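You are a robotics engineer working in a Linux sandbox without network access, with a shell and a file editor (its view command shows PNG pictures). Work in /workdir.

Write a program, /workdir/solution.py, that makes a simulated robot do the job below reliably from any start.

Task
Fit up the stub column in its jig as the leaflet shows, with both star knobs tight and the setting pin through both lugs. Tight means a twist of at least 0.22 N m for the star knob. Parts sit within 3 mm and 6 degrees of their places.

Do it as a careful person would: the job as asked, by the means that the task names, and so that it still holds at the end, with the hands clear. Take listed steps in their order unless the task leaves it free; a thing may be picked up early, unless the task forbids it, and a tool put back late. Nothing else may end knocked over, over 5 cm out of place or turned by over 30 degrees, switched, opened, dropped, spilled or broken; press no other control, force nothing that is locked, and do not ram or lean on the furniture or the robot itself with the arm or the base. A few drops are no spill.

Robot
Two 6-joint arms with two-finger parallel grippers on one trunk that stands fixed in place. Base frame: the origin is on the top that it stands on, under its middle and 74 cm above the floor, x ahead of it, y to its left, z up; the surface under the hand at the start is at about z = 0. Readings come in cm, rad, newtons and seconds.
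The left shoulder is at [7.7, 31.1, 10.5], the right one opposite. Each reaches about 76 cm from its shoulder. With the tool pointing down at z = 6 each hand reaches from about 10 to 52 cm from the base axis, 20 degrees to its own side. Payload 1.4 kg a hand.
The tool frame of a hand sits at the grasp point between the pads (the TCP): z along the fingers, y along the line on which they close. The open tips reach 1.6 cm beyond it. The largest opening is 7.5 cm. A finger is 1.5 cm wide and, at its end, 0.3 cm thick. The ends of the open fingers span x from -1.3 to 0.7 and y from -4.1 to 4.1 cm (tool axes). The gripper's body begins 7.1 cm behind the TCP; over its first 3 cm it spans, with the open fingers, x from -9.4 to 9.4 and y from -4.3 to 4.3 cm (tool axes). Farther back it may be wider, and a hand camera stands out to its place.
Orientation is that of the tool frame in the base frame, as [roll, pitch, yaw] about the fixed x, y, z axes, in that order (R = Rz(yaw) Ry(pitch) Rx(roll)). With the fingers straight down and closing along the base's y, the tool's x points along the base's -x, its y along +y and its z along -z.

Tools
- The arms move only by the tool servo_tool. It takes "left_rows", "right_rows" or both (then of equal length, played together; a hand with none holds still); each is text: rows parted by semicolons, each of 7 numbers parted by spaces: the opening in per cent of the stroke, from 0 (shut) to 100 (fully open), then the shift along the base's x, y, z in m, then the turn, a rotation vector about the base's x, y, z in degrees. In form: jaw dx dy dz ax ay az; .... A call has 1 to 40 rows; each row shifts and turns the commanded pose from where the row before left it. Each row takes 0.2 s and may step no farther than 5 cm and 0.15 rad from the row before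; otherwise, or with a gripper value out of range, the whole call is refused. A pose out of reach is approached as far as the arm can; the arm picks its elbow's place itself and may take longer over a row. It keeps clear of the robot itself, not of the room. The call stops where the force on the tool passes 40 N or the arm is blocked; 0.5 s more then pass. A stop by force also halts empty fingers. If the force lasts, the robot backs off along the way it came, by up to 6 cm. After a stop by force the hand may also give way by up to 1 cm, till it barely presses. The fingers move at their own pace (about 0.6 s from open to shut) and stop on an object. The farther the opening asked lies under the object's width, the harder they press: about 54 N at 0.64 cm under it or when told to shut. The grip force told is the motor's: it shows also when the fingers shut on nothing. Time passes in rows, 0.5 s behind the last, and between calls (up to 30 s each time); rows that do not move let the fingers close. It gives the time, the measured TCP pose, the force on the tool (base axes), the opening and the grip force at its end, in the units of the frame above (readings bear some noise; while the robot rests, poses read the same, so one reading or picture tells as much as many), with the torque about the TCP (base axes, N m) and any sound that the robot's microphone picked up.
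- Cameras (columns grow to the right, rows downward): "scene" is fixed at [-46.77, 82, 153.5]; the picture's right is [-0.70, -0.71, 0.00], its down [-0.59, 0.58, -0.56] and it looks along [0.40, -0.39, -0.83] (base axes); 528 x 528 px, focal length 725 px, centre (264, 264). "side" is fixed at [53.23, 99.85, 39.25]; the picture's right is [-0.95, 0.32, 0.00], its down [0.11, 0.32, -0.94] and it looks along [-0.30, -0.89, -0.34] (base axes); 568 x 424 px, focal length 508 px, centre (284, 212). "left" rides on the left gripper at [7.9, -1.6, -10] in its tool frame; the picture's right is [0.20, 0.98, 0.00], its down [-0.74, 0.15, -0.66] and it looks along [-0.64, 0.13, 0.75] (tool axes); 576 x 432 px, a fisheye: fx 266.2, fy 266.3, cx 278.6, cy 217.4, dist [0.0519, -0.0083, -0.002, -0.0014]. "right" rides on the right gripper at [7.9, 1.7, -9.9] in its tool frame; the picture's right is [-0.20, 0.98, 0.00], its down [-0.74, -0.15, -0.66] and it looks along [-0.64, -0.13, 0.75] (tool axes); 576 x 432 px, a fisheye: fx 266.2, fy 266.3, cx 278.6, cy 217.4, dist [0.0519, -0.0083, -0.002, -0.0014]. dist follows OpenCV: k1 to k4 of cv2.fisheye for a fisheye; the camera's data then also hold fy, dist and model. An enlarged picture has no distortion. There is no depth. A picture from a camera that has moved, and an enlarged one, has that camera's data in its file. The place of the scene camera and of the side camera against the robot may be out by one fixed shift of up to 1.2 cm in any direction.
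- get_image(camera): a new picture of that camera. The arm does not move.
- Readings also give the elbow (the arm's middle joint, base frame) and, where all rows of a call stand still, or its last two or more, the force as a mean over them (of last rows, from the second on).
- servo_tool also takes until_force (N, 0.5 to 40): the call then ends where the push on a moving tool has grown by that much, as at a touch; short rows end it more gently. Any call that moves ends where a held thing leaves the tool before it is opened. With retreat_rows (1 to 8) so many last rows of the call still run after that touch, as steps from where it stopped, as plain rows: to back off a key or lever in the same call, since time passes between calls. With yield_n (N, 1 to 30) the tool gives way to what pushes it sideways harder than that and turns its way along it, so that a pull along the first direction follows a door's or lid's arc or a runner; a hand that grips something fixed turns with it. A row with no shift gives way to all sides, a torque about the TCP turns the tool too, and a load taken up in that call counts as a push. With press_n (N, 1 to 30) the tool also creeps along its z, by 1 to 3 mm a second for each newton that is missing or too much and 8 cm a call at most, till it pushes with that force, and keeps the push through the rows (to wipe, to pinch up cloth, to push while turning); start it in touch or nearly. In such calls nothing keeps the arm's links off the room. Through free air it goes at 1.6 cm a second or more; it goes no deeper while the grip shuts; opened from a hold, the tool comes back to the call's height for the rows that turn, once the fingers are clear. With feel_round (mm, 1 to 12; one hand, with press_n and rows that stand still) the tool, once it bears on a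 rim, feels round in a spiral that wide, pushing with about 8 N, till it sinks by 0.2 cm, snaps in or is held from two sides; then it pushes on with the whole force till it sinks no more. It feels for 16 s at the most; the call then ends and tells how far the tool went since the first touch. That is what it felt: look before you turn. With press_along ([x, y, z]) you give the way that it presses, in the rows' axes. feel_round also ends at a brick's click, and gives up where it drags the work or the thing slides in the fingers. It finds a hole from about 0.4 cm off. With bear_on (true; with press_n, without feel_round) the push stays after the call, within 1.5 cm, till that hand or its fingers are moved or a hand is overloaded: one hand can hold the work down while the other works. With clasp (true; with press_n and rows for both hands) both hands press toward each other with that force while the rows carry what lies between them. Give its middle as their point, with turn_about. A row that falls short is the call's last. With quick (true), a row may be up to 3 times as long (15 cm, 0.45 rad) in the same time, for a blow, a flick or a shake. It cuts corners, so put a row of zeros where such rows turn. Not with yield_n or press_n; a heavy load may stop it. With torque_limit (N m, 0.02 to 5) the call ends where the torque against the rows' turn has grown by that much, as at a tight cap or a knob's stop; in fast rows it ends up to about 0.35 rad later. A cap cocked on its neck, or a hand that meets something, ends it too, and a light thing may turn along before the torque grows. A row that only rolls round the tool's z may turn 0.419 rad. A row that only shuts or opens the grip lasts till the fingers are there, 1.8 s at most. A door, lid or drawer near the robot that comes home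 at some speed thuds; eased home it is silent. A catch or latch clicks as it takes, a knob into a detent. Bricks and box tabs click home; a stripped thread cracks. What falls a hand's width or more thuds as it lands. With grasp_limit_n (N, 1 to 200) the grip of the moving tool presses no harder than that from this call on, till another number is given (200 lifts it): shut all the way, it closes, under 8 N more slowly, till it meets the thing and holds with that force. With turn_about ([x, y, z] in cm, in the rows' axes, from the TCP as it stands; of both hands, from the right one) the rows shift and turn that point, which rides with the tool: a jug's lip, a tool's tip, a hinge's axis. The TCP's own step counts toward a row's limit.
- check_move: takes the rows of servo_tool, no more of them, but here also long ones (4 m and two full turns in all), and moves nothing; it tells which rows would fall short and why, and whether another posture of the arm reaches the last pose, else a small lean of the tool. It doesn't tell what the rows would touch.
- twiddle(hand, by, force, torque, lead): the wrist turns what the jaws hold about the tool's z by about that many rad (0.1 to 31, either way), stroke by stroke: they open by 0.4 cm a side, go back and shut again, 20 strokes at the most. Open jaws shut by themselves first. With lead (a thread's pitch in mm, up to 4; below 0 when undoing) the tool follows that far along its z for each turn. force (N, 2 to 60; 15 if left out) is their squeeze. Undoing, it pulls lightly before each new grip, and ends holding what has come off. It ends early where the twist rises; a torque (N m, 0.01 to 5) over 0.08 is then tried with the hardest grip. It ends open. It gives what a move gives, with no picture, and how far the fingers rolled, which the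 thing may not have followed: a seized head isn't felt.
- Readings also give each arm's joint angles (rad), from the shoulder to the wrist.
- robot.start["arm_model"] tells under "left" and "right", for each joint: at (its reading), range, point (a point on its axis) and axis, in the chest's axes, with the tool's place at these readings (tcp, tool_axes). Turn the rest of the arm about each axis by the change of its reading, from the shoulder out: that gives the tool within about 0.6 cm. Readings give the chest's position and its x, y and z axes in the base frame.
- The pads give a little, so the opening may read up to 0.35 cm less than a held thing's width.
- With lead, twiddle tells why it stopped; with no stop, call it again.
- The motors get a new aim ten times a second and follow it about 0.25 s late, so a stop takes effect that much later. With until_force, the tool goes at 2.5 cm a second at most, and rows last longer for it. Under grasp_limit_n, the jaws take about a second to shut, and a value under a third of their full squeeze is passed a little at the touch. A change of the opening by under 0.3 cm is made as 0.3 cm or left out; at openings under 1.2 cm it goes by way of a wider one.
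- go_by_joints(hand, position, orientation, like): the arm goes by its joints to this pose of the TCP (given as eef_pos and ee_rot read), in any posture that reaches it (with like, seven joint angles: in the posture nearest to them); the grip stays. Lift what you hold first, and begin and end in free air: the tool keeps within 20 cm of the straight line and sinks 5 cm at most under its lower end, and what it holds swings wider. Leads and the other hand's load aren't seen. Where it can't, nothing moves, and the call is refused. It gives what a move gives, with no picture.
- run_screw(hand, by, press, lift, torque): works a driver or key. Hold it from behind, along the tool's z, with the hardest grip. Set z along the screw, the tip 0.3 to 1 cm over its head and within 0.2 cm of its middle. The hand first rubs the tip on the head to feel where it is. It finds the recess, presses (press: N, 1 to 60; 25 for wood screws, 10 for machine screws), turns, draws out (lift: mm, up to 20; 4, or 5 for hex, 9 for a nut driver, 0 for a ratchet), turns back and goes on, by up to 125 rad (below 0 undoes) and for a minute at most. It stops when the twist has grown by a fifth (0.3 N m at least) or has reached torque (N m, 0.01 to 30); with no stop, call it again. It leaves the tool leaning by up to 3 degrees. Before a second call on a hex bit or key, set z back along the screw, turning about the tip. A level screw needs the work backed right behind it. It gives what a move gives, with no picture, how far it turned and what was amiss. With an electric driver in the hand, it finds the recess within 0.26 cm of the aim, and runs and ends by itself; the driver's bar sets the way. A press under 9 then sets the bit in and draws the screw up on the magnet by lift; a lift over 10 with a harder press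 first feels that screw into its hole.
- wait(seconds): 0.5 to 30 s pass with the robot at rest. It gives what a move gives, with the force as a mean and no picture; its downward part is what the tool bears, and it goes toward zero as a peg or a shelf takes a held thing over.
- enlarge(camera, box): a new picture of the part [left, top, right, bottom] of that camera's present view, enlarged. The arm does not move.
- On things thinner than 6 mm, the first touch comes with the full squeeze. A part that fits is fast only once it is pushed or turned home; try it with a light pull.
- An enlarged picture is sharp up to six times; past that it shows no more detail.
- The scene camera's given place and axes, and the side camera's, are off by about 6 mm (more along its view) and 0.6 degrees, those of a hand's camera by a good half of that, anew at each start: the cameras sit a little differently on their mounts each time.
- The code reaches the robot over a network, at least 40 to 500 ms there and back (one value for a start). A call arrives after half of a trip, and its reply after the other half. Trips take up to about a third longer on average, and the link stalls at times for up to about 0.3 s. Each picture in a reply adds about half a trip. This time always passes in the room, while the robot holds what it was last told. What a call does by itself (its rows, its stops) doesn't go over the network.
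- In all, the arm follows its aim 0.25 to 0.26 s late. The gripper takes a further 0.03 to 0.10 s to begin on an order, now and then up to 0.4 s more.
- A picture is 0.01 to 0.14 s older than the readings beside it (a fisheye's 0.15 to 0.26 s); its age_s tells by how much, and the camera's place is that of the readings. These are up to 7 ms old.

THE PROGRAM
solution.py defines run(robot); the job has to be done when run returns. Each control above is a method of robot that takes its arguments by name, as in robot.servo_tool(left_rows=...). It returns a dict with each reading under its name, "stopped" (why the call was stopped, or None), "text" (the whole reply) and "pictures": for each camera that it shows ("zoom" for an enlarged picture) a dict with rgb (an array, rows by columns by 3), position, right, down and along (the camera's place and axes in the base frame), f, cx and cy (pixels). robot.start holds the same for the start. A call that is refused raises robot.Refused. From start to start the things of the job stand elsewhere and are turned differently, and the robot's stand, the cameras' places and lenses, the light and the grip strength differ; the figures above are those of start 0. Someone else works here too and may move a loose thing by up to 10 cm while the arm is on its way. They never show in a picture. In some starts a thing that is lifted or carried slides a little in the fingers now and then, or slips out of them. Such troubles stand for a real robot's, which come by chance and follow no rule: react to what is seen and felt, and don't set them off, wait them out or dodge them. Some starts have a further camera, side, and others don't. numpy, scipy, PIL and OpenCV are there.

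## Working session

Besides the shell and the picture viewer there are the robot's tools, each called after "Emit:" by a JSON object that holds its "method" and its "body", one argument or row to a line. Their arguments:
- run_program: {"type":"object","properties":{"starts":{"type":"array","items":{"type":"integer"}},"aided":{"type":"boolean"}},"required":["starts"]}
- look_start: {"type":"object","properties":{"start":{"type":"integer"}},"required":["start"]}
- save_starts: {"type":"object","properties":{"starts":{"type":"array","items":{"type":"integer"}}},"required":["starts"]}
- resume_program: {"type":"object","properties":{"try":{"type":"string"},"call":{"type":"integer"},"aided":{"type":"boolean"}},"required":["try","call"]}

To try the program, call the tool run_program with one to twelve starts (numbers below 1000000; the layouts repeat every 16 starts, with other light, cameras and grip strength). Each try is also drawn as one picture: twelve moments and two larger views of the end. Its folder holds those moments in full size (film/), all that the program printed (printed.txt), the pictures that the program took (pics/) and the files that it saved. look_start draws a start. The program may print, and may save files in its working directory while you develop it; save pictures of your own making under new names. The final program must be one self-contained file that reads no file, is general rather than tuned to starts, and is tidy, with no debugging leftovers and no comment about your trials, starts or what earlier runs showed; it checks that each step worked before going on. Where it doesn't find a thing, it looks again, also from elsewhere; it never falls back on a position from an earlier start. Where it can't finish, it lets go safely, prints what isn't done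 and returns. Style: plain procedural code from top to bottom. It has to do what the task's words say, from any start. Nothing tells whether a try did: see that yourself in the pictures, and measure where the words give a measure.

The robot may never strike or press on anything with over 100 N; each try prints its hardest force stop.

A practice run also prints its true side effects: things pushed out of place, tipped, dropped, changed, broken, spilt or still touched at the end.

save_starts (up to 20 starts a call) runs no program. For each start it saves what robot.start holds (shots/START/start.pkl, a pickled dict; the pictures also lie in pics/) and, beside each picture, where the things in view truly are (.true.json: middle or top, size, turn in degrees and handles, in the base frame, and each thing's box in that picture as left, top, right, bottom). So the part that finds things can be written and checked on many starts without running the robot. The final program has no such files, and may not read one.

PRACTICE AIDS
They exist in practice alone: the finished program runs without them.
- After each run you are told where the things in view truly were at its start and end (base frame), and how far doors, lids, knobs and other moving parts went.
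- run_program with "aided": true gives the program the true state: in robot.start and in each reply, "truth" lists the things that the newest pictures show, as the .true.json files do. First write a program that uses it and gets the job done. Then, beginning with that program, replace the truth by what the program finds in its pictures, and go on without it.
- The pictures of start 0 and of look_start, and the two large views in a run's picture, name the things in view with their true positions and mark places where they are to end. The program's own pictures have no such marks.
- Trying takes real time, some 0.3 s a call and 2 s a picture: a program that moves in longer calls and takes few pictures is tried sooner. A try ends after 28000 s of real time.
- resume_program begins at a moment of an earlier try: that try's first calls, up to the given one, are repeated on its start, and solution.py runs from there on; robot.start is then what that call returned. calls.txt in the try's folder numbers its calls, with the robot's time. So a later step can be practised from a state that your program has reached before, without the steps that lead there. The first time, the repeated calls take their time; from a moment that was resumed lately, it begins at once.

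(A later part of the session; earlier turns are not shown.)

```bash
cd /workdir; wc -l dev/*.py; ls runs | tail -5
```

```text
   242 dev/arm.py
    55 dev/base.py
    21 dev/c_fit.py
    31 dev/c_model.py
     8 dev/dbg.py
    27 dev/devtools.py
   210 dev/find.py
   209 dev/geo.py
   386 dev/handle.py
    65 dev/kin.py
    11 dev/m.py
    52 dev/m_fing.py
    71 dev/m_fing2.py
    30 dev/m_hold.py
    29 dev/m_jig.py
    42 dev/m_more.py
    18 dev/m_rest.py
    19 dev/m_sole.py
    87 dev/meas.py
   107 dev/parts.py
   121 dev/plan.py
    85 dev/see.py
    17 dev/t1.py
    20 dev/t2.py
    15 dev/t3.py
    34 dev/t4.py
     7 dev/t5.py
    15 dev/t6.py
   205 dev/track.py
  2239 total
019_start8
020_start8
021_start8
022_start8
023_start8
```

```bash
cd /workdir; cat dev/handle.py
```

```text
from plan import *

# ---------------------------------------------------------------- close looks

LOOSE = doubt(0.6, 0.6, yaw=3)
SEATED = doubt(0.04, 0.04, 0.01, 0.3, 0.3, 0.6)
UNSEATED = doubt(0.2, 0.2, 0.2, 3, 3, 3)
GRIPPED = doubt(0.06, 0.04, 0.06, 0.7, 1, 0.7)
SLIPPED = doubt(0.5, 0.05, 0.5, 2, 10, 2)


def in_own_frame(at, root):
    """A doubt about the parent's origin and axes, as it is in the frame of a child at that pose."""
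    back = at[:3, :3].T
    return np.block([[back, back @ np.cross(at[:3, 3], np.eye(3))], [np.zeros((3, 3)), back]]) @ root


def corners_of(things, name):
    return apply(placed(things, name), things[name]['mesh']['edges'][:, 0])


def attach(things, name, parent):
    things[name]['at'] = inverse(placed(things, parent)) @ placed(things, name)
    things[name]['parent'] = parent


def turn_tabs(scene, picture):
    """Turns the post by a right angle if its tabs show better that way."""
    poses, scores = [local(scene['post']) @ turn('z', a) for a in (0, 90)], []
    for M in poses:
        seen = outline(dict(scene, post=dict(scene['post'], at=M, root=None)), picture, 'camera', 3)
        rows = (seen['owner'] == 'post') & (seen['own'][:, 2] > 10.1)
        offsets, strengths = edges_near(picture, seen['pixels'][rows], seen['normals'][rows], 3) if rows.any() else np.zeros((2, 1, 1))
        scores.append((strengths * np.exp(-0.25 * offsets ** 2)).max(1).mean())
    note('post tabs', np.array(scores))
    scene['post'].update(at=poses[int(scores[1] > scores[0] + 0.05)], u=np.zeros(6))


def look(cell, hand, focus, points=None, unsure=None, rough=False):
    """Fits the things near a hand, and the hand itself, to new pictures; gives the share of the focus's edges found.
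    An enlarged picture is added round the points, if there are any."""
    things, arm, tool = cell['things'], cell[hand], tool_now(cell, hand)
    tops = {name: lineage(things, name)[-1] for name in things if name not in SIDE and name != 'leaflet'}
    anchor, near = tops[focus], {}
    for name, top in tops.items():
        if top in (hand, anchor) or top not in SIDE and np.linalg.norm(things[top]['at'][:2, 3] - tool[:2, 3]) < 22:
            near[name] = dict(things[name], root=LOOSE if top == name != 'jig' else None)
    held = [name for name in near if tops[name] == hand]
    scene = scene_of(cell, hand, tool, cell['now'][hand + '_grip_width'], near, doubt(0.3, 0.3, 0.3, 0.7, 0.7, 0.7))
    views = [(wide_picture(cell, hand), 'camera')]
    if rough and anchor != hand:
        lost = hand if anchor == 'jig' else anchor
        scene[lost]['root'] = doubt(0.8, 0.8, 0.4, 1, 1, 1.5) if lost == hand else doubt(1.2, 1.2, yaw=12 if kind_of(lost) == 'knob' else 4)
        search(scene, lost, *views[0], count=800)
    fit(scene, views, (7, 4))
    for name in near:
        if tops[name] != name:
            scene[name]['root'] = in_own_frame(near[name]['at'], GRIPPED) if name in held else (unsure or {}).get(name, SEATED)
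    fit(scene, views, (3, 2))
    if points is not None:
        views.append((close_picture(cell, hand, apply(inverse(placed(scene, 'camera')), points)), 'camera'))
        fit(scene, views, (5, 3, 2), 6)
        if focus == anchor == 'post':
            turn_tabs(scene, views[1][0])
    for name in held:
        if scene[name]['expected'] > 40 and share(scene[name]) < 0.5:
            second = {key: dict(n) for key, n in scene.items()}
            second[name].update(root=in_own_frame(near[name]['at'], SLIPPED), u=np.zeros(6))
            search(second, name, *views[0], count=800)
            fit(second, views, (5, 3, 2), 6)
            note('SLIP?', share(scene[name]), share(second[name]))
            scene = second if share(second[name]) > share(scene[name]) + 0.1 else scene
    note('look', snap(scene, views, focus), focus, ' '.join(f"{n[:3]}{n[-1]}={share(scene[n]):.2f}/{scene[n]['expected']:.0f}" for n in near if n in (focus, anchor, *held)),
         'hand', np.array(step_between(tool, placed(scene, hand))) * (1, 1, 1, 57.3, 57.3, 57.3))
    found = [name for name in near if share(scene[name]) > 0.35]
    if any(tops[name] == anchor != hand for name in found):
        arm['drift'] = np.eye(4)
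        arm['drift'] = from_twist(step_between(tool_now(cell, hand), placed(scene, hand)))
        things[hand]['at'] = placed(scene, hand)
    for name in near:
        if name in found or any(tops[part] == name for part in found):
            if name == focus or name in held:
                note('   moved', name, to_twist(inverse(things[name]['at']) @ local(scene[name])) * (1, 1, 1, 57.3, 57.3, 57.3))
            things[name]['at'] = local(scene[name])
    return share(scene[focus])


# ---------------------------------------------------------------- picking up

def pick(cell, name, plan):
    """Takes a thing by the planned grip and lifts it clear."""
    things, hand, g, kind = cell['things'], plan['hand'], plan['grip'], kind_of(name)

    def tool(height):
        return above(kind, things[name], placed(things, name), height) @ g['tool']

    note('PICK', name, hand, 'lean', g['lean'], 'cost', plan['cost'], 't', cell['now']['time'])
    things[name]['at'] = things[name]['at'] @ plan['from']
    park(cell, other(hand))
    cell[hand]['jaw'] = g['opening']
    hovers = [joints_for(hand, tool(LIFT[kind] + more)) for more in (2, 1, 0)]
    travel(cell, hand, next((q for q in hovers if leeway(q) > 0.05), hovers[-1]))
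    for height, within in ((LIFT[kind], 0.2), (0, 0.12), (0, 0.12)):
        found = look(cell, hand, name, corners_of(things, name), rough=height > 0)
        far, turned = miss(cell, hand, tool(height))
        note('  miss', far, turned)
        if found < 0.35 or far > 6 or turned > 25:
            raise Trouble(f'the {name} is not where it was')
        if far > within or turned > 1.5:
            if far > 0.8:
                glide(cell, hand, tool(height))
            settle(cell, hand, tool(height), within)
    width = open_to(cell, hand, 0)
    note('  shut', width)
    if abs(width - g['width']) > 0.3:
        raise Trouble(f'the {name} was not gripped')
    look(cell, hand, name, corners_of(things, name), {name: doubt(0.05, 0.1, 0.02, 1, 0.5, 1.5)})
    clear = tool(LIFT[kind] + 0.5)[:3, 3] - tool(0)[:3, 3]
    attach(things, name, hand)
    clear = pose(clear) @ tool_now(cell, hand)
    rise(cell, hand, 1.2, 5)
    glide(cell, hand, clear, 0.7)
    if look(cell, hand, name, corners_of(things, name)) < 0.35:
        raise Trouble(f'the {name} was not lifted')


# ---------------------------------------------------------------- setting down
# For each kind: how far over its place it first meets something, the level of its lowest edge, and its tilts.

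MEETS = {'sole': 1.7, 'strap': 2.0, 'knob': 1.05, 'post': 0.6, 'gusset': 0.56, 'head': 0.6, 'lug': 0.56}
TILTS = {'post': (0.0, 2.5, 2.5, 1.5, 1.5), 'gusset': (-0.56, 0.9, 0.3, 4, 3), 'head': (0.0, 2.5, 1.0, 3, 2), 'lug': (-0.56, 1.1, 0.3, 4, 3)}
SIGHT = {'sole': (5.5, 5.5, 2.5), 'strap': (3.5, 1.5, 3), 'knob': (2.2, 2.2, 3.5), 'post': (5, 5, 3), 'gusset': (3, 2.5, 4),
         'head': (4.7, 2.8, 1.5), 'lug': (3, 2.5, 4), 'pin': (5, 2.5, 2)}


def goal_of(cell, plan):
    return where(cell, plan['place']) @ plan['to']


def off_goal(cell, name, plan):
    """The twist from the planned pose to the held thing."""
    return to_twist(inverse(goal_of(cell, plan)) @ placed(cell['things'], name))


def holding_at(cell, name, plan, M):
    """The tool pose that holds the thing at M from its planned pose."""
    return goal_of(cell, plan) @ M @ inverse(cell['things'][name]['at'])


def look_at_place(cell, name, plan, rough=False):
    x, y, z = SIGHT[kind_of(name)]
    points = apply(goal_of(cell, plan), list(itertools.product((-x, x), (-y, y), (-0.5, z))))
    base = plan['place']['parent']
    if look(cell, plan['hand'], base or name, None if rough else points, rough=rough) < 0.3:
        raise Trouble(f'the {base or name} was not seen')


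def line_up(cell, name, plan, M, within, point=(0, 0, 0)):
    """Brings the held thing, by sight, to M from its planned pose."""
    hand, things = plan['hand'], cell['things']
    if miss(cell, hand, holding_at(cell, name, plan, M))[0] > 0.8:
        glide(cell, hand, holding_at(cell, name, plan, M), 0.7)
    for _ in range(4):
        settle(cell, hand, holding_at(cell, name, plan, M), 0.7 * within, apply(things[name]['at'], point))
        look_at_place(cell, name, plan)
        far, turned = miss(cell, hand, holding_at(cell, name, plan, M), apply(things[name]['at'], point))
        note('  lined', far, turned, off_goal(cell, name, plan) * (1, 1, 1, 57.3, 57.3, 57.3))
        if far < within and turned < 0.9:
            return


def lead(cell, name, plan, keys, level=0.0):
    """Leads the held thing through poses, each x, y, z, roll and pitch about a point at that level."""
    keys = np.array(keys, float)
    path = np.vstack([np.linspace(a, b, 4 + int(2 * np.abs(b - a)[:3].max()), endpoint=False) for a, b in zip(keys, keys[1:])] + [keys[-1]])
    return sweep(cell, plan['hand'], [holding_at(cell, name, plan, tilted(key, level)) for key in path])


def tilted(key, level):
    return shift(*key[:3]) @ shift(z=level) @ turn('xy', key[3:]) @ shift(z=-level)


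def seat(cell, name, plan, attempt):
    """One try at setting the held thing into its place. A close fit goes in tilted: its lowest corner is set
    inside the hole and drawn into the hole's corner, and the thing is righted as it sinks."""
    kind, hand = kind_of(name), plan['hand']
    meets = MEETS[kind] if plan['place']['parent'] else 0.0
    if kind in TILTS and meets:
        level, length, width, roll, pitch = TILTS[kind]
        a, b = 1 if kind == 'gusset' else (-1) ** (attempt // 2), (-1) ** attempt
        x, y, dip = -0.1 * a, -0.13 * b, length * sine(pitch) + width * sine(roll)
        keys = [(x, y, meets + dip + 0.25, -roll * b, pitch * a), (x, y, meets + dip - 0.3, -roll * b, pitch * a),
                (0.45 * a, 0.5 * b, meets + dip - 0.5, -roll * b, pitch * a), (0.05 * a, 0.05 * b, -0.3, 0, 0)]
    else:
        level, keys = 0.0, [(0, 0, meets + 0.3, 0, 0), (0, 0, -0.3, 0, 0)]
    line_up(cell, name, plan, tilted(keys[0], level), 0.12 if meets else 0.3, (0, 0, level))
    lead(cell, name, plan, keys, level)
    note('  seat', attempt, off_goal(cell, name, plan) * (1, 1, 1, 57.3, 57.3, 57.3), cell['now'][hand + '_wrist_force'])
    depth = 0.3
    if off_goal(cell, name, plan)[2] > 0.15:
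        depth = 0.7
        lead(cell, name, plan, [(0, 0, -0.3, 0, 0)] + [(0.35 * a, 0.35 * b, -0.6, b, -a) for a, b in ((1, 0), (0, 1), (-1, 0), (0, -1))] + [(0, 0, -0.7, 0, 0)], level)
    look_at_place(cell, name, plan)
    height = off_goal(cell, name, plan)[2]
    note('  seat seen', off_goal(cell, name, plan) * (1, 1, 1, 57.3, 57.3, 57.3))
    rise(cell, hand, depth - 0.15 if height < 0.22 else depth + meets + 0.5)
    return height < 0.22


def let_go(cell, name, plan):
    """Opens the fingers, draws the hand away and tells whether the thing is seen in its place."""
    things, hand, kind, place = cell['things'], plan['hand'], kind_of(name), plan['place']
    M = goal_of(cell, plan)
    away = above(kind, place, M, LIFT[kind] + 0.7) @ inverse(things[name]['at'])
    open_to(cell, hand, plan['grip']['opening'])
    things[name].update(parent=place['parent'], at=place['at'] @ plan['to'])
    glide(cell, hand, away, 0.7)
    return in_place(cell, hand, name, place['at'] @ plan['to'])


def in_place(cell, hand, name, at):
    things = cell['things']
    found = look(cell, hand, name, corners_of(things, name), {name: UNSEATED})
    off = to_twist(inverse(at) @ things[name]['at'])
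    note('IN PLACE', name, found, off * (1, 1, 1, 57.3, 57.3, 57.3))
    return found > 0.4 and np.linalg.norm(off[:3]) < 0.3 and np.linalg.norm(off[3:]) < 0.1


def carry(cell, name, plan):
    """Takes the held thing through free air to just short of its place."""
    hand, kind, M = plan['hand'], kind_of(name), goal_of(cell, plan)
    back = inverse(cell['things'][name]['at'])
    hovers = [joints_for(hand, shift(z=more) @ stances(kind, plan['place'], M)[1] @ back) for more in (1.5, 0.7, 0)]
    travel(cell, hand, next((q for q in hovers if leeway(q) > 0.05), hovers[-1]))
    look_at_place(cell, name, plan, rough=True)


def set_down(cell, name, plan):
    if not any(seat(cell, name, plan, attempt) for attempt in range(10)):
        raise Trouble(f'the {name} did not go into its place')
    return let_go(cell, name, plan)


# ---------------------------------------------------------------- the knobs

def twist(cell, hand, axis, degrees, **options):
    """Turns the tool clockwise, as seen from above, about an upright axis through this point."""
    tool, about = tool_now(cell, hand), pose(axis)
    return sweep(cell, hand, [about @ turn('z', -a) @ inverse(about) @ tool for a in degrees * eased(int(abs(degrees) / 5) + 3)], **options)


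def start_thread(cell, name, plan):
    """Sets the knob on its stud and turns it under a light push until a pull no longer lifts it."""
    hand, axis = plan['hand'], goal_of(cell, plan)[:3, 3]
    for _ in range(6):
        line_up(cell, name, plan, shift(z=MEETS['knob'] + 0.3), 0.1)
        rise(cell, hand, -1.1)
        twist(cell, hand, axis, 120)
        low = tool_now(cell, hand)[2, 3]
        rise(cell, hand, 1.5)
        note('  thread', off_goal(cell, name, plan), tool_now(cell, hand)[2, 3] - low)
        if tool_now(cell, hand)[2, 3] - low < 0.35:
            rise(cell, hand, -0.8)
            return
        rise(cell, hand, 0.8)
        twist(cell, hand, axis, -120)
    raise Trouble(f'the {name} did not take its thread')


def screw_down(cell, name, plan):
    """Runs the knob down its stud stroke by stroke and tightens it."""
    things, hand, g = cell['things'], plan['hand'], plan['grip']
    start = goal_of(cell, plan)
    axis, blocks = start[:3, 3], obstacles(cell, hand, [name])
    further = [joints_for(hand, start @ turn('z', -a) @ g['tool']) for a in (160, 195)]
    roomy = min(map(leeway, further)) > 0.04 and clearance(cell, hand, np.array(further), hand_balls(hand, STROKE), blocks).min() > 0.8
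    stroke = 180 if roomy else 120
    start_thread(cell, name, plan)
    for _ in range(30):
        attach(things, name, 'jig')
        knob = placed(things, name)
        things[name]['at'] = inverse(placed(things, 'jig')) @ flat(*axis[:2], knob[2, 3], yaw_of(start) + wrap(yaw_of(knob) - yaw_of(start), 60))
        open_to(cell, hand, STROKE)
        twist(cell, hand, axis, wrap(yaw_of(tool_now(cell, hand)) - yaw_of(placed(things, name) @ g['tool']) + 90) - 90)
        settle(cell, hand, placed(things, name) @ g['tool'], 0.3)
        if look(cell, hand, name, unsure={name: doubt(0.03, 0.03, 0.15, 0.3, 0.3, 6)}, rough=True) < 0.35:
            raise Trouble(f'the {name} is not on its stud')
        height = placed(things, name)[2, 3] - axis[2]
        settle(cell, hand, placed(things, name) @ g['tool'], 0.15)
        width = open_to(cell, hand, 0)
        attach(things, name, hand)
        stopped = twist(cell, hand, axis, stroke, torque_limit=0.3)
        note('  stroke', stroke, height, width, cell['now'][hand + '_moment'], stopped)
        if stopped and height < 0.3 and tighten(cell, hand, axis):
            break
    else:
        raise Trouble(f'the {name} did not come tight')
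    attach(things, name, 'jig')
    at = things[name]['at'] = flat(*plan['place']['at'][:3, 3], yaw_of(things[name]['at']))
    open_to(cell, hand, STROKE)
    glide(cell, hand, shift(z=LIFT['knob'] + 0.5) @ tool_now(cell, hand))
    return in_place(cell, hand, name, at)


def tighten(cell, hand, axis):
    """Turns on by small steps until the twist is about twice the one asked; tells whether it got there."""
    for _ in range(8):
        twist(cell, hand, axis, 3)
        note('  torque', cell['now'][hand + '_moment'][2], yaw_of(tool_now(cell, hand)))
        if cell['now'][hand + '_moment'][2] > 0.52:
            twist(cell, hand, axis, -1.5)
            return True
    return False


# ---------------------------------------------------------------- the pin

def thread_pin(cell, name, plan):
    """Leads the pin through both lugs as far as the fingers allow, takes it again farther back and slides it home."""
    things, hand = cell['things'], plan['hand']
    line_up(cell, name, plan, shift(-6.8), 0.12, (4, 0, 0))
    for reach in (-5.4, -4.2, -3.0, -PIN_SHORT - 0.1):
        line_up(cell, name, plan, shift(reach), 0.2, (-reach - 1.6, 0, 0))
    checkpoint(cell, 'pin short')
    for _ in range(3):
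        short = -off_goal(cell, name, plan)[0]
        tool = tool_now(cell, hand)
        back = pose(-max(short + 0.15, 0) * goal_of(cell, plan)[:3, 0]) @ tool
        open_to(cell, hand, plan['grip']['opening'] + 0.6)
        attach(things, name, plan['place']['parent'])
        glide(cell, hand, back, 0.5)
        settle(cell, hand, back, 0.1)
        look(cell, hand, name, corners_of(things, name), {name: doubt(0.3, 0.08, 0.08, 0, 1.5, 1.5)})
        settle(cell, hand, back, 0.08)
        open_to(cell, hand, 0)
        attach(things, name, hand)
        line_up(cell, name, plan, np.eye(4), 0.15)
        break
    return let_go(cell, name, plan)


# ---------------------------------------------------------------- the job

def inspect(cell, name):
    """Looks at a thing from near by, with the nearer hand."""
    target = placed(cell['things'], name)[:3, 3]
    hand = min(SIDE, key=lambda hand: abs(target[1] - 30 * SIDE[hand]))
    park(cell, other(hand))
    view(cell, hand, target + (0, 0, 8 * (name == 'post')), 22)
    return look(cell, hand, name, corners_of(cell['things'], name), rough=True)


def bring(cell, name, goal, stops):
    for _ in range(4):
        plan = choose(cell, name, goal, stops)
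        if plan['cost'] == np.inf:
            raise Trouble(f'no hand can bring the {name} to its place')
        pick(cell, name, plan)
        carry(cell, name, plan)
        cell['plan'] = plan, name
        checkpoint(cell, 'carried ' + name)
        place = plan['place']
        done = (screw_down if place.get('screwed') else thread_pin if place.get('threaded') else set_down)(cell, name, plan)
        note('DONE' if done else 'NOT DONE', name, 't', cell['now']['time'])
        if place is goal:
            return


def fit_up(cell):
    for kind, goals in GOALS.items():
        goals = [goal for k, goal in enumerate(goals) if (kind, k) not in cell['done'].values()]
        while goals:
            names = [name for name in cell['things'] if kind_of(name) == kind and name not in cell['done']]
            if kind == 'post':
                inspect(cell, 'post')
            direct = [] if kind in ('gusset', 'lug', 'pin') else None
            costs = [{name: choose(cell, name, goal, direct)['cost'] for name in names} for goal in goals]
            k = int(np.argmax([min(cost.values()) for cost in costs]))
            goal, costs = goals.pop(k), costs[k]
            stops = goals if kind == 'gusset' else direct
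            if min(costs.values()) == np.inf:
                costs = {name: choose(cell, name, goal, stops)['cost'] for name in names}
            name = min(costs, key=costs.get)
            bring(cell, name, goal, stops)
            cell['done'][name] = kind, [g is goal for g in GOALS[kind]].index(True)
            checkpoint(cell, name)
```

```bash
cd /workdir; cat dev/geo.py dev/kin.py dev/track.py
```

```text
import itertools
import numpy as np
import cv2
from scipy.optimize import least_squares
from scipy.spatial.transform import Rotation

# ---------------------------------------------------------------- poses (cm, degrees)

def pose(position=(0, 0, 0), rotation=None):
    M = np.eye(4)
    M[:3, 3] = position
    if rotation is not None:
        M[:3, :3] = rotation
    return M


def shift(x=0.0, y=0.0, z=0.0):
    return pose((x, y, z))


def turn(axis, degrees):
    return pose(rotation=Rotation.from_euler(axis, degrees, degrees=True).as_matrix())


def flat(x, y, z, yaw):
    return shift(x, y, z) @ turn('z', yaw)


def inverse(M):
    return pose(-M[:3, :3].T @ M[:3, 3], M[:3, :3].T)


def apply(M, points):
    return np.asarray(points, float) @ M[:3, :3].T + M[:3, 3]


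def from_twist(v):
    return pose(v[:3], Rotation.from_rotvec(v[3:]).as_matrix())


def to_twist(M):
    return np.r_[M[:3, 3], Rotation.from_matrix(M[:3, :3]).as_rotvec()]


def yaw_of(M):
    return np.degrees(np.arctan2(M[1, 0], M[0, 0]))


def wrap(angle, period=360.0):
    return (angle + period / 2) % period - period / 2


def unit(v):
    return v / (np.linalg.norm(v, axis=-1, keepdims=True) + 1e-12)


# ---------------------------------------------------------------- cameras

def camera_pose(picture):
    u, _, vt = np.linalg.svd(np.array([picture['right'], picture['down'], picture['along']], float).T)
    return pose(picture['position'], u @ vt)


def project(picture, P):
    """Pixels of points given in the camera's own frame."""
    if 'dist' not in picture:
        return picture['f'] * P[..., :2] / np.maximum(P[..., 2:], 1e-3) + (picture['cx'], picture['cy'])
    r = np.hypot(P[..., 0], P[..., 1]) + 1e-9
    angle = np.minimum(np.arctan2(r, P[..., 2]), 1.5)
    k, a = picture['dist'], angle * angle
    scale = angle * (1 + a * (k[0] + a * (k[1] + a * (k[2] + a * k[3])))) / r
    return P[..., :2] * scale[..., None] * (picture['f'], picture['fy']) + (picture['cx'], picture['cy'])


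def sight(picture, pixels):
    """Unit rays of pixels, in the camera's own frame."""
    xy = (np.asarray(pixels, float) - (picture['cx'], picture['cy'])) / (picture['f'], picture.get('fy', picture['f']))
    if 'dist' not in picture:
        return unit(np.concatenate([xy, np.ones_like(xy[..., :1])], -1))
    r = np.linalg.norm(xy, axis=-1, keepdims=True) + 1e-9
    angle, k = r.copy(), picture['dist']
    for _ in range(8):
        a = angle * angle
        angle = r / (1 + a * (k[0] + a * (k[1] + a * (k[2] + a * k[3]))))
    return np.concatenate([xy / r * np.sin(angle), np.cos(angle)], -1)


def on_level(picture, camera, pixels, z):
    d = sight(picture, pixels) @ camera[:3, :3].T
    return camera[:3, 3] + d * ((z - camera[2, 3]) / np.minimum(d[..., 2], -1e-3))[..., None]


# ---------------------------------------------------------------- solids

def solid(faces):
    """A mesh from plane faces; each is a list of loops, the outer one anticlockwise from outside."""
    triangles, owner, normals, sides = [], [], [], {}
    for loops in faces:
        outer = np.array(loops[0], float)
        normal = unit(np.cross(outer, np.roll(outer, -1, 0)).sum(0))
        for loop in loops:
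            loop = np.array(loop, float)
            for i in range(1, len(loop) - 1):
                triangles.append(loop[[0, i, i + 1]])
                owner.append(len(normals))
            for a, b in zip(loop, np.roll(loop, -1, 0)):
                key = frozenset((tuple(a.round(6)), tuple(b.round(6))))
                sides.setdefault(key, [a, b]).append(normal)
        normals.append(normal)
    edges = np.array([s for s in sides.values() if len(s) == 4])
    return {'triangles': np.array(triangles), 'owner': np.array(owner), 'normals': np.array(normals)[owner],
            'edges': edges[:, :2], 'beside': edges[:, 2:]}


def anticlockwise(outline):
    p = np.array(outline, float)
    q = np.roll(p, -1, 0)
    return p if (p[:, 0] * q[:, 1] - p[:, 1] * q[:, 0]).sum() > 0 else p[::-1]


def prism(outline, z0, z1, holes=()):
    loops = [anticlockwise(outline)] + [anticlockwise(h)[::-1] for h in holes]
    faces = [[[(x, y, z1) for x, y in loop] for loop in loops], [[(x, y, z0) for x, y in loop[::-1]] for loop in loops]]
    for loop in loops:
        for a, b in zip(loop, np.roll(loop, -1, 0)):
            faces.append([[(*a, z0), (*b, z0), (*b, z1), (*a, z1)]])
    return solid(faces)


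def loft(rings):
    """A solid through rings of points, each anticlockwise about the way to the next."""
    faces = [[rings[0][::-1]], [rings[-1]]]
    for low, high in zip(rings, rings[1:]):
        for i in range(len(low)):
            faces.append([[low[i - 1], low[i], high[i], high[i - 1]]])
    return solid(faces)


def circle(x, y, radius, n=20):
    a = np.arange(n) * 2 * np.pi / n
    return np.c_[x + radius * np.cos(a), y + radius * np.sin(a)]


def oblong(x, y, length, width, chamfer=0.0):
    a, b, c = length / 2, width / 2, chamfer
    if not c:
        return np.array([(-a, -b), (a, -b), (a, b), (-a, b)]) + (x, y)
    return np.array([(c - a, -b), (a - c, -b), (a, c - b), (a, b - c), (a - c, b), (c - a, b), (-a, b - c), (-a, c - b)]) + (x, y)


def lathe(x, y, profile, n=20):
    return loft([[(*p, z) for p in circle(x, y, radius, n)] for radius, z in profile])


def moved(mesh, M):
    R = M[:3, :3].T
    return dict(mesh, triangles=apply(M, mesh['triangles']), edges=apply(M, mesh['edges']),
                normals=mesh['normals'] @ R, beside=mesh['beside'] @ R)


def joined(meshes):
    first = np.cumsum([0] + [m['owner'][-1] + 1 for m in meshes])
    whole = {key: np.concatenate([m[key] for m in meshes]) for key in ('triangles', 'normals', 'edges', 'beside')}
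    return dict(whole, owner=np.concatenate([m['owner'] + n for m, n in zip(meshes, first)]))


def hidden(points, mesh, eye, slack=0.04):
    """Which points the mesh hides from the eye; all three are in one frame."""
    corners = mesh['triangles'] - eye
    depth = np.einsum('ij,ij->i', corners[:, 0], mesh['normals'])
    front = depth < 0
    covered = np.zeros(len(points), bool)
    if not front.any() or not len(points):
        return covered
    corners, normals, depth = corners[front], mesh['normals'][front], depth[front]
    distance = np.linalg.norm(points - eye, axis=1)
    rays = (points - eye) / distance[:, None]
    spokes = unit(corners.reshape(-1, 3))
    middle = unit(spokes.mean(0))
    cone = (spokes @ middle).min()
    near = np.flatnonzero(rays @ middle >= (cone if cone > 0 else -1))
    rays = rays[near] + (1.1e-6, 2.3e-6, 0.7e-6)
    above = sum((rays @ np.cross(corners[:, i - 1], corners[:, i]).T > 0).astype(np.int8) for i in range(3))
    starts = np.flatnonzero(np.diff(mesh['owner'][front], prepend=-1))
    winding = np.add.reduceat((above == 0).astype(np.int8) - (above == 3), starts, axis=1)
    reach = depth[starts] / np.minimum(rays @ normals[starts].T, -1e-9)
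    covered[near] = ((winding != 0) & (reach < distance[near, None] - slack)).any(1)
    return covered


#DEV{
import os, pickle, time
np.set_printoptions(precision=2, suppress=True, linewidth=200)
def note(*a):
    with open('log.txt', 'a') as f:
        print(*[round(float(x), 2) if isinstance(x, (float, np.floating)) else x for x in a], file=f)
SNAPS=[0]
def snap(scene, views, label):
    from track import outline
    ims=[]
    for pic,cam in views:
        im=pic['rgb'][:,:,::-1].copy(); s=outline(scene,pic,cam,4)
        cols=[(0,255,0),(0,255,255),(255,0,255),(255,255,0),(0,128,255)]; names=list(scene)
        for o,(u,v) in zip(s['owner'],s['pixels']): im[int(v),int(u)]=cols[names.index(o)%5]
        ims.append(np.pad(im,((0,576-im.shape[0]),(0,0),(0,0))))
    SNAPS[0]+=1; os.makedirs('snaps',exist_ok=True)
    cv2.imwrite(f'snaps/{SNAPS[0]:03d}.jpg',np.hstack(ims),[1,92]); return SNAPS[0]
from devtools import checkpoint
#DEV}
from geo import *

# ---------------------------------------------------------------- the arms

SIDE = {'left': 1.0, 'right': -1.0}
DOWN = pose(rotation=np.diag([-1.0, 1.0, -1.0]))
UPPER_ARM, FOREARM, WRIST, HAND = 26.4, (24.5, 6.0), 7.4, (-4.4, 0.0, -16.63)
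LOWEST = np.array([-2.5, -1.536, 0.035, -1.536, -1.536, -2.06])
HIGHEST = np.array([2.5, 2.059, 3.054, 1.536, 1.536, 2.06])


def spin(axis, angle):
    i, j = (axis + 1) % 3, (axis + 2) % 3
    M = np.zeros(np.shape(angle) + (4, 4))
    M[..., axis, axis] = M[..., 3, 3] = 1
    M[..., i, i] = M[..., j, j] = np.cos(angle)
    M[..., j, i] = np.sin(angle)
    M[..., i, j] = -M[..., j, i]
    return M


def links(hand, q):
    """The frames of the six joints and of the tool, for one set of angles or for many."""
    frames = [shift(6, 30 * SIDE[hand], 10.5) @ spin(2, q[..., 0])]
    frames.append(frames[-1] @ shift(2) @ spin(1, q[..., 1]))
    frames.append(frames[-1] @ shift(z=UPPER_ARM) @ spin(1, q[..., 2] - np.pi / 2))
    frames.append(frames[-1] @ shift(FOREARM[0], 0, FOREARM[1]) @ spin(1, q[..., 3] - np.pi / 2))
    frames.append(frames[-1] @ shift(z=-WRIST) @ spin(0, q[..., 4]))
    frames.append(frames[-1] @ spin(2, q[..., 5]))
    return frames + [frames[-1] @ shift(*HAND) @ DOWN]


def jacobian(hand, q):
    frames = links(hand, q)
    axes = np.array([frame[:3, axis] for frame, axis in zip(frames, (2, 1, 1, 1, 0, 2))])
    levers = frames[-1][:3, 3] - np.array([frame[:3, 3] for frame in frames[:6]])
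    return np.vstack([np.cross(axes, levers).T, axes.T])


def joints_for(hand, tool):
    """The joint angles for a tool pose, limits aside; None beyond the arm's length."""
    wrist = tool @ DOWN @ shift(*-np.array(HAND))
    x, y, z = wrist[:3, 3] - (6, 30 * SIDE[hand], 10.5)
    yaw = np.arctan2(y, x)
    R = spin(2, -yaw)[:3, :3] @ wrist[:3, :3]
    pitch = np.arctan2(R[0, 2], R[2, 2])
    r, z = np.hypot(x, y) - 2 + WRIST * np.sin(pitch), z + WRIST * np.cos(pitch)
    forearm = np.hypot(*FOREARM)
    cosine = (r * r + z * z - UPPER_ARM ** 2 - forearm ** 2) / (2 * UPPER_ARM * forearm)
    if abs(cosine) > 1:
        return None
    bend = np.arccos(cosine)
    shoulder = np.arctan2(r, z) - np.arctan2(forearm * np.sin(bend), UPPER_ARM + forearm * cosine)
    elbow = bend + np.arctan2(FOREARM[1], FOREARM[0])
    return np.array([yaw, shoulder, elbow, pitch + np.pi - shoulder - elbow,
                     -np.arcsin(np.clip(R[1, 2], -1, 1)), np.arctan2(R[1, 0], R[1, 1])])


def aimed(position, heading, lean=0.0):
    """A tool pose whose camera looks toward the heading; the fingers lean forward from straight down."""
    return flat(*position, heading) @ turn('y', -lean) @ DOWN


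def tool_read(reply, hand):
    return pose(reply[hand + '_eef_pos'], Rotation.from_euler('xyz', reply[hand + '_ee_rot']).as_matrix())
from kin import *

# ---------------------------------------------------------------- fitting edges of known shapes to pictures
# A scene maps names to nodes. A node stands at a pose in its parent's frame and may be moved by the fit;
# its doubt is a 6 x 6 root of the covariance of that pose.

def doubt(x=0.0, y=0.0, z=0.0, roll=0.0, pitch=0.0, yaw=0.0):
    return np.diag([x, y, z, *np.radians([roll, pitch, yaw])])


def node(parent, at, mesh=None, root=None, traced=True):
    return {'parent': parent, 'at': at, 'mesh': mesh, 'root': root, 'traced': traced, 'u': np.zeros(6)}


def lineage(scene, name):
    return [] if name is None else [name] + lineage(scene, scene[name]['parent'])


def local(n):
    return n['at'] if n['root'] is None else n['at'] @ from_twist(n['root'] @ n['u'])


def placed(scene, name):
    return np.eye(4) if name is None else placed(scene, scene[name]['parent']) @ local(scene[name])


def gradients(picture, blur):
    """Colour gradients of the picture, in units of what counts as a clear edge."""
    store = picture.setdefault('gradients', {})
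    if blur not in store:
        image = cv2.GaussianBlur(16 * np.sqrt(picture['rgb'].astype(np.float32) + 6), (0, 0), blur)
        gx, gy = cv2.Sobel(image, -1, 1, 0), cv2.Sobel(image, -1, 0, 1)
        grain = np.median(np.linalg.norm(gx[::5, ::5], axis=2))
        clear = max(3.5 * grain, 36 / (blur + 0.5))
        store[blur] = gx / clear, gy / clear
    return store[blur]


def in_picture(picture, pixels, border=3):
    height, width = picture['rgb'].shape[:2]
    inside = ((pixels > border) & (pixels < (width - border, height - border))).all(-1)
    if 'dist' in picture:
        inside &= np.linalg.norm(pixels - (picture['cx'], picture['cy']), axis=-1) < 1.03 * picture['f']
    return inside


def edge_points(picture, mesh, M, spacing):
    """Points along the mesh's edges that face the camera, with their ways, in the mesh's frame."""
    edges, beside = mesh['edges'], mesh['beside']
    facing = np.einsum('ijk,ik->ij', beside, inverse(M)[:3, 3] - edges.mean(1)) > 0
    sharp = np.einsum('ij,ij->i', beside[:, 0], beside[:, 1]) < 0.8
    edges = edges[np.where(sharp, facing.any(1), facing[:, 0] != facing[:, 1])]
    ends = unit(apply(M, edges))
    length = picture['f'] * np.linalg.norm(ends[:, 1] - ends[:, 0], axis=1) / spacing
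    marks = np.arange(0.5, length.sum())
    which = np.searchsorted(np.cumsum(length), marks)
    part = (np.cumsum(length)[which] - marks) / length[which]
    way = edges[which, 1] - edges[which, 0]
    points = edges[which, 0] + way * part[:, None]
    seen = apply(M, points)
    keep = (seen[:, 2] > 1) & in_picture(picture, project(picture, seen))
    return points[keep], unit(way[keep])


def outline(scene, picture, camera, spacing):
    """The edge points that the camera should see: owner, place in the owner's frame, pixel and normal."""
    to_camera = inverse(placed(scene, camera))
    frames = {name: to_camera @ placed(scene, name) for name, n in scene.items() if n['mesh'] is not None}
    owner, own, points, ways = [], [], [], []
    for name, M in frames.items():
        if scene[name]['traced']:
            P, way = edge_points(picture, scene[name]['mesh'], M, spacing)
            owner += [name] * len(P)
            own.append(P)
            points.append(apply(M, P))
            ways.append(way @ M[:3, :3].T)
    owner, own, points, ways = np.array(owner, str), np.vstack(own), np.vstack(points), np.vstack(ways)
    keep = np.ones(len(points), bool)
    for name, M in frames.items():
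        back = inverse(M)
        keep[keep] = ~hidden(apply(back, points[keep]), scene[name]['mesh'], back[:3, 3])
    pixels = project(picture, points[keep])
    along = unit(project(picture, points[keep] + 0.01 * ways[keep]) - pixels)
    return {'owner': owner[keep], 'own': own[keep], 'points': points[keep], 'pixels': pixels,
            'normals': np.c_[-along[:, 1], along[:, 0]]}


def edges_near(picture, pixels, normals, radius):
    """Offsets along each normal, and strengths, of the best few edges that run the right way."""
    gx, gy = gradients(picture, 0.8 if radius < 8 else 1.4)
    steps = np.arange(-radius - 1, radius + 2)
    along = np.c_[normals[:, 1], -normals[:, 0]]
    across_sum = along_sum = 0
    for aside in (-1.5, 0, 1.5):
        at = (pixels[:, None] + normals[:, None] * steps[:, None] + along[:, None] * aside - 0.5).astype(np.float32)
        x, y = (cv2.remap(g, at[..., 0], at[..., 1], cv2.INTER_LINEAR) for g in (gx, gy))
        across_sum = across_sum + x * normals[:, :1, None] + y * normals[:, 1:, None]
        along_sum = along_sum + x * along[:, :1, None] + y * along[:, 1:, None]
    g = np.linalg.norm(across_sum, axis=2) / 3
    clean = g - np.linalg.norm(along_sum, axis=2) / 2
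    before, here, after = g[:, :-2], g[:, 1:-1], g[:, 2:]
    strength = np.where((here >= after) & (here > before) & (clean[:, 1:-1] > 0.25), clean[:, 1:-1], 0)
    offsets = steps[1:-1] + 0.5 * (before - after) / np.minimum(before - 2 * here + after, -1e-6)
    best = np.argsort(-strength, axis=1)[:, :4]
    strength = np.take_along_axis(strength, best, 1)
    return np.take_along_axis(offsets, best, 1).clip(-99, 99), strength / np.sqrt(1 + strength ** 2)


def fit(scene, views, radii, spacing=5):
    """Moves the doubtful nodes onto the edges in the views, each a picture and its camera's node."""
    free = [name for name, n in scene.items() if n['root'] is not None]
    for radius in radii:
        found = []
        for picture, camera in views:
            seen = outline(scene, picture, camera, spacing)
            if len(seen['own']):
                found.append((picture, camera, seen, *edges_near(picture, seen['pixels'], seen['normals'], radius)))
        for width in radius * np.array([0.6, 0.45, 0.33, 0.25]):
            H = np.eye(6 * len(free))
            b = -np.concatenate([scene[name]['u'] for name in free])
            poses = {name: placed(scene, name) for name in scene}
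            support = {}
            for picture, camera, seen, offsets, strengths in found:
                to_camera = inverse(poses[camera])
                for name in np.unique(seen['owner']):
                    rows = seen['owner'] == name
                    P, normals = apply(to_camera @ poses[name], seen['own'][rows]), seen['normals'][rows]
                    pixels = project(picture, P)
                    slope = np.stack([((project(picture, P + step) - pixels) * normals).sum(1) for step in 1e-3 * np.eye(3)], 1) * 1e3
                    misses = offsets[rows] - ((pixels - seen['pixels'][rows]) * normals).sum(1)[:, None]
                    likely = strengths[rows] * np.exp(-0.5 * (misses / width) ** 2)
                    pick = np.arange(len(P)), likely.argmax(1)
                    weight = likely[pick] / (likely[pick] + 0.25) / max(width, 1.0) ** 2
                    carriers, eyes = lineage(scene, name), lineage(scene, camera)
                    J = np.zeros((len(P), len(b)))
                    for k, other in enumerate(free):
                        sign = (other in carriers) - (other in eyes)
                        if sign:
                            M = to_camera @ poses[other]
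                            pull = slope @ M[:3, :3]
                            J[:, 6 * k:6 * k + 6] = sign * np.c_[pull, np.cross(apply(inverse(M), P), pull)] @ scene[other]['root']
                    H += J.T @ (J * weight[:, None])
                    b += J.T @ (misses[pick] * weight)
                    support[name] = support.get(name, 0) + np.array([(strengths[rows] * np.exp(-0.5 * misses ** 2)).max(1).sum(), len(P)])
            for name, step in zip(free, np.linalg.solve(H, b).reshape(-1, 6)):
                scene[name]['u'] = scene[name]['u'] + step
    covariance = np.linalg.inv(H)
    for k, name in enumerate(free):
        root = scene[name]['root']
        scene[name]['covariance'] = root @ covariance[6 * k:6 * k + 6, 6 * k:6 * k + 6] @ root.T
    for name, n in scene.items():
        n['matched'], n['expected'] = support.get(name, (0.0, 0.0))


def edge_maps(picture, blur):
    """For each of eight directions, how near each pixel is to an edge across that direction."""
    store = picture.setdefault('maps', {})
    if not store:
        gx, gy = gradients(picture, 0.8)
        xx, xy, yy = (gx * gx).sum(2), (gx * gy).sum(2), (gy * gy).sum(2)
        store[0] = []
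        for angle in np.arange(8) * np.pi / 8:
            c, s = np.float32(np.cos(angle)), np.float32(np.sin(angle))
            across = np.maximum(c * c * xx + 2 * c * s * xy + s * s * yy, 0)
            strength = np.maximum(np.sqrt(across) - 1.5 * np.sqrt(np.maximum(xx + yy - across, 0)) - 0.2, 0)
            store[0].append(strength / (1 + strength))
    if blur not in store:
        reach = np.ones((2 * int(blur / 2) + 1,) * 2, np.uint8)
        store[blur] = np.array([cv2.GaussianBlur(cv2.dilate(m, reach), (0, 0), blur) for m in store[0]])
        store[blur][:, [0, -1]] = store[blur][:, :, [0, -1]] = 0
    return store[blur]


def search(scene, name, picture, camera, blurs=(6, 4, 2.5, 1.5, 1), count=1500):
    """Tries many poses of one node within its doubt and moves it to the one that meets most edges."""
    n = scene[name]
    seen = outline(scene, picture, camera, 4)
    is_eye = name in lineage(scene, camera)
    rows = np.flatnonzero([(name in lineage(scene, owner)) != is_eye for owner in seen['owner']])
    if len(rows) < 8:
        return
    rows = rows[np.linspace(0, len(rows) - 1, min(len(rows), 260)).astype(int)]
    bins = np.round(np.arctan2(seen['normals'][rows, 1], seen['normals'][rows, 0]) / (np.pi / 8)).astype(int) % 8
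    to_camera = inverse(placed(scene, camera))
    rest = to_camera @ placed(scene, n['parent']) @ n['at']
    now = to_camera @ placed(scene, name)
    own = apply(inverse(rest if is_eye else now), seen['points'][rows])
    height, width = picture['rgb'].shape[:2]
    rng = np.random.default_rng(0)
    used = np.abs(n['root']).sum(0) > 0
    tries = np.vstack([n['u'], rng.normal(size=(2 * count, 6)) * used])
    for blur in np.repeat(blurs, 2):
        twists = tries @ n['root'].T
        R = Rotation.from_rotvec(twists[:, 3:]).as_matrix()
        if is_eye:
            P = apply(now, (own - twists[:, None, :3]) @ R)
        else:
            P = apply(rest, own @ R.transpose(0, 2, 1) + twists[:, None, :3])
        pixels = project(picture, P).astype(int)
        score = edge_maps(picture, blur)[bins, pixels[..., 1].clip(0, height - 1), pixels[..., 0].clip(0, width - 1)].mean(1)
        order = np.argsort(0.002 * (tries ** 2).sum(1) - score)
        best = tries[order[:max(count // 25, 12)]]
        first, second, third = (best[rng.integers(len(best), size=count)] for _ in range(3))
        tries = np.vstack([best, first + rng.uniform(0.1, 0.7, (count, 1)) * (second - third)])
    n['u'] = best[0]
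```

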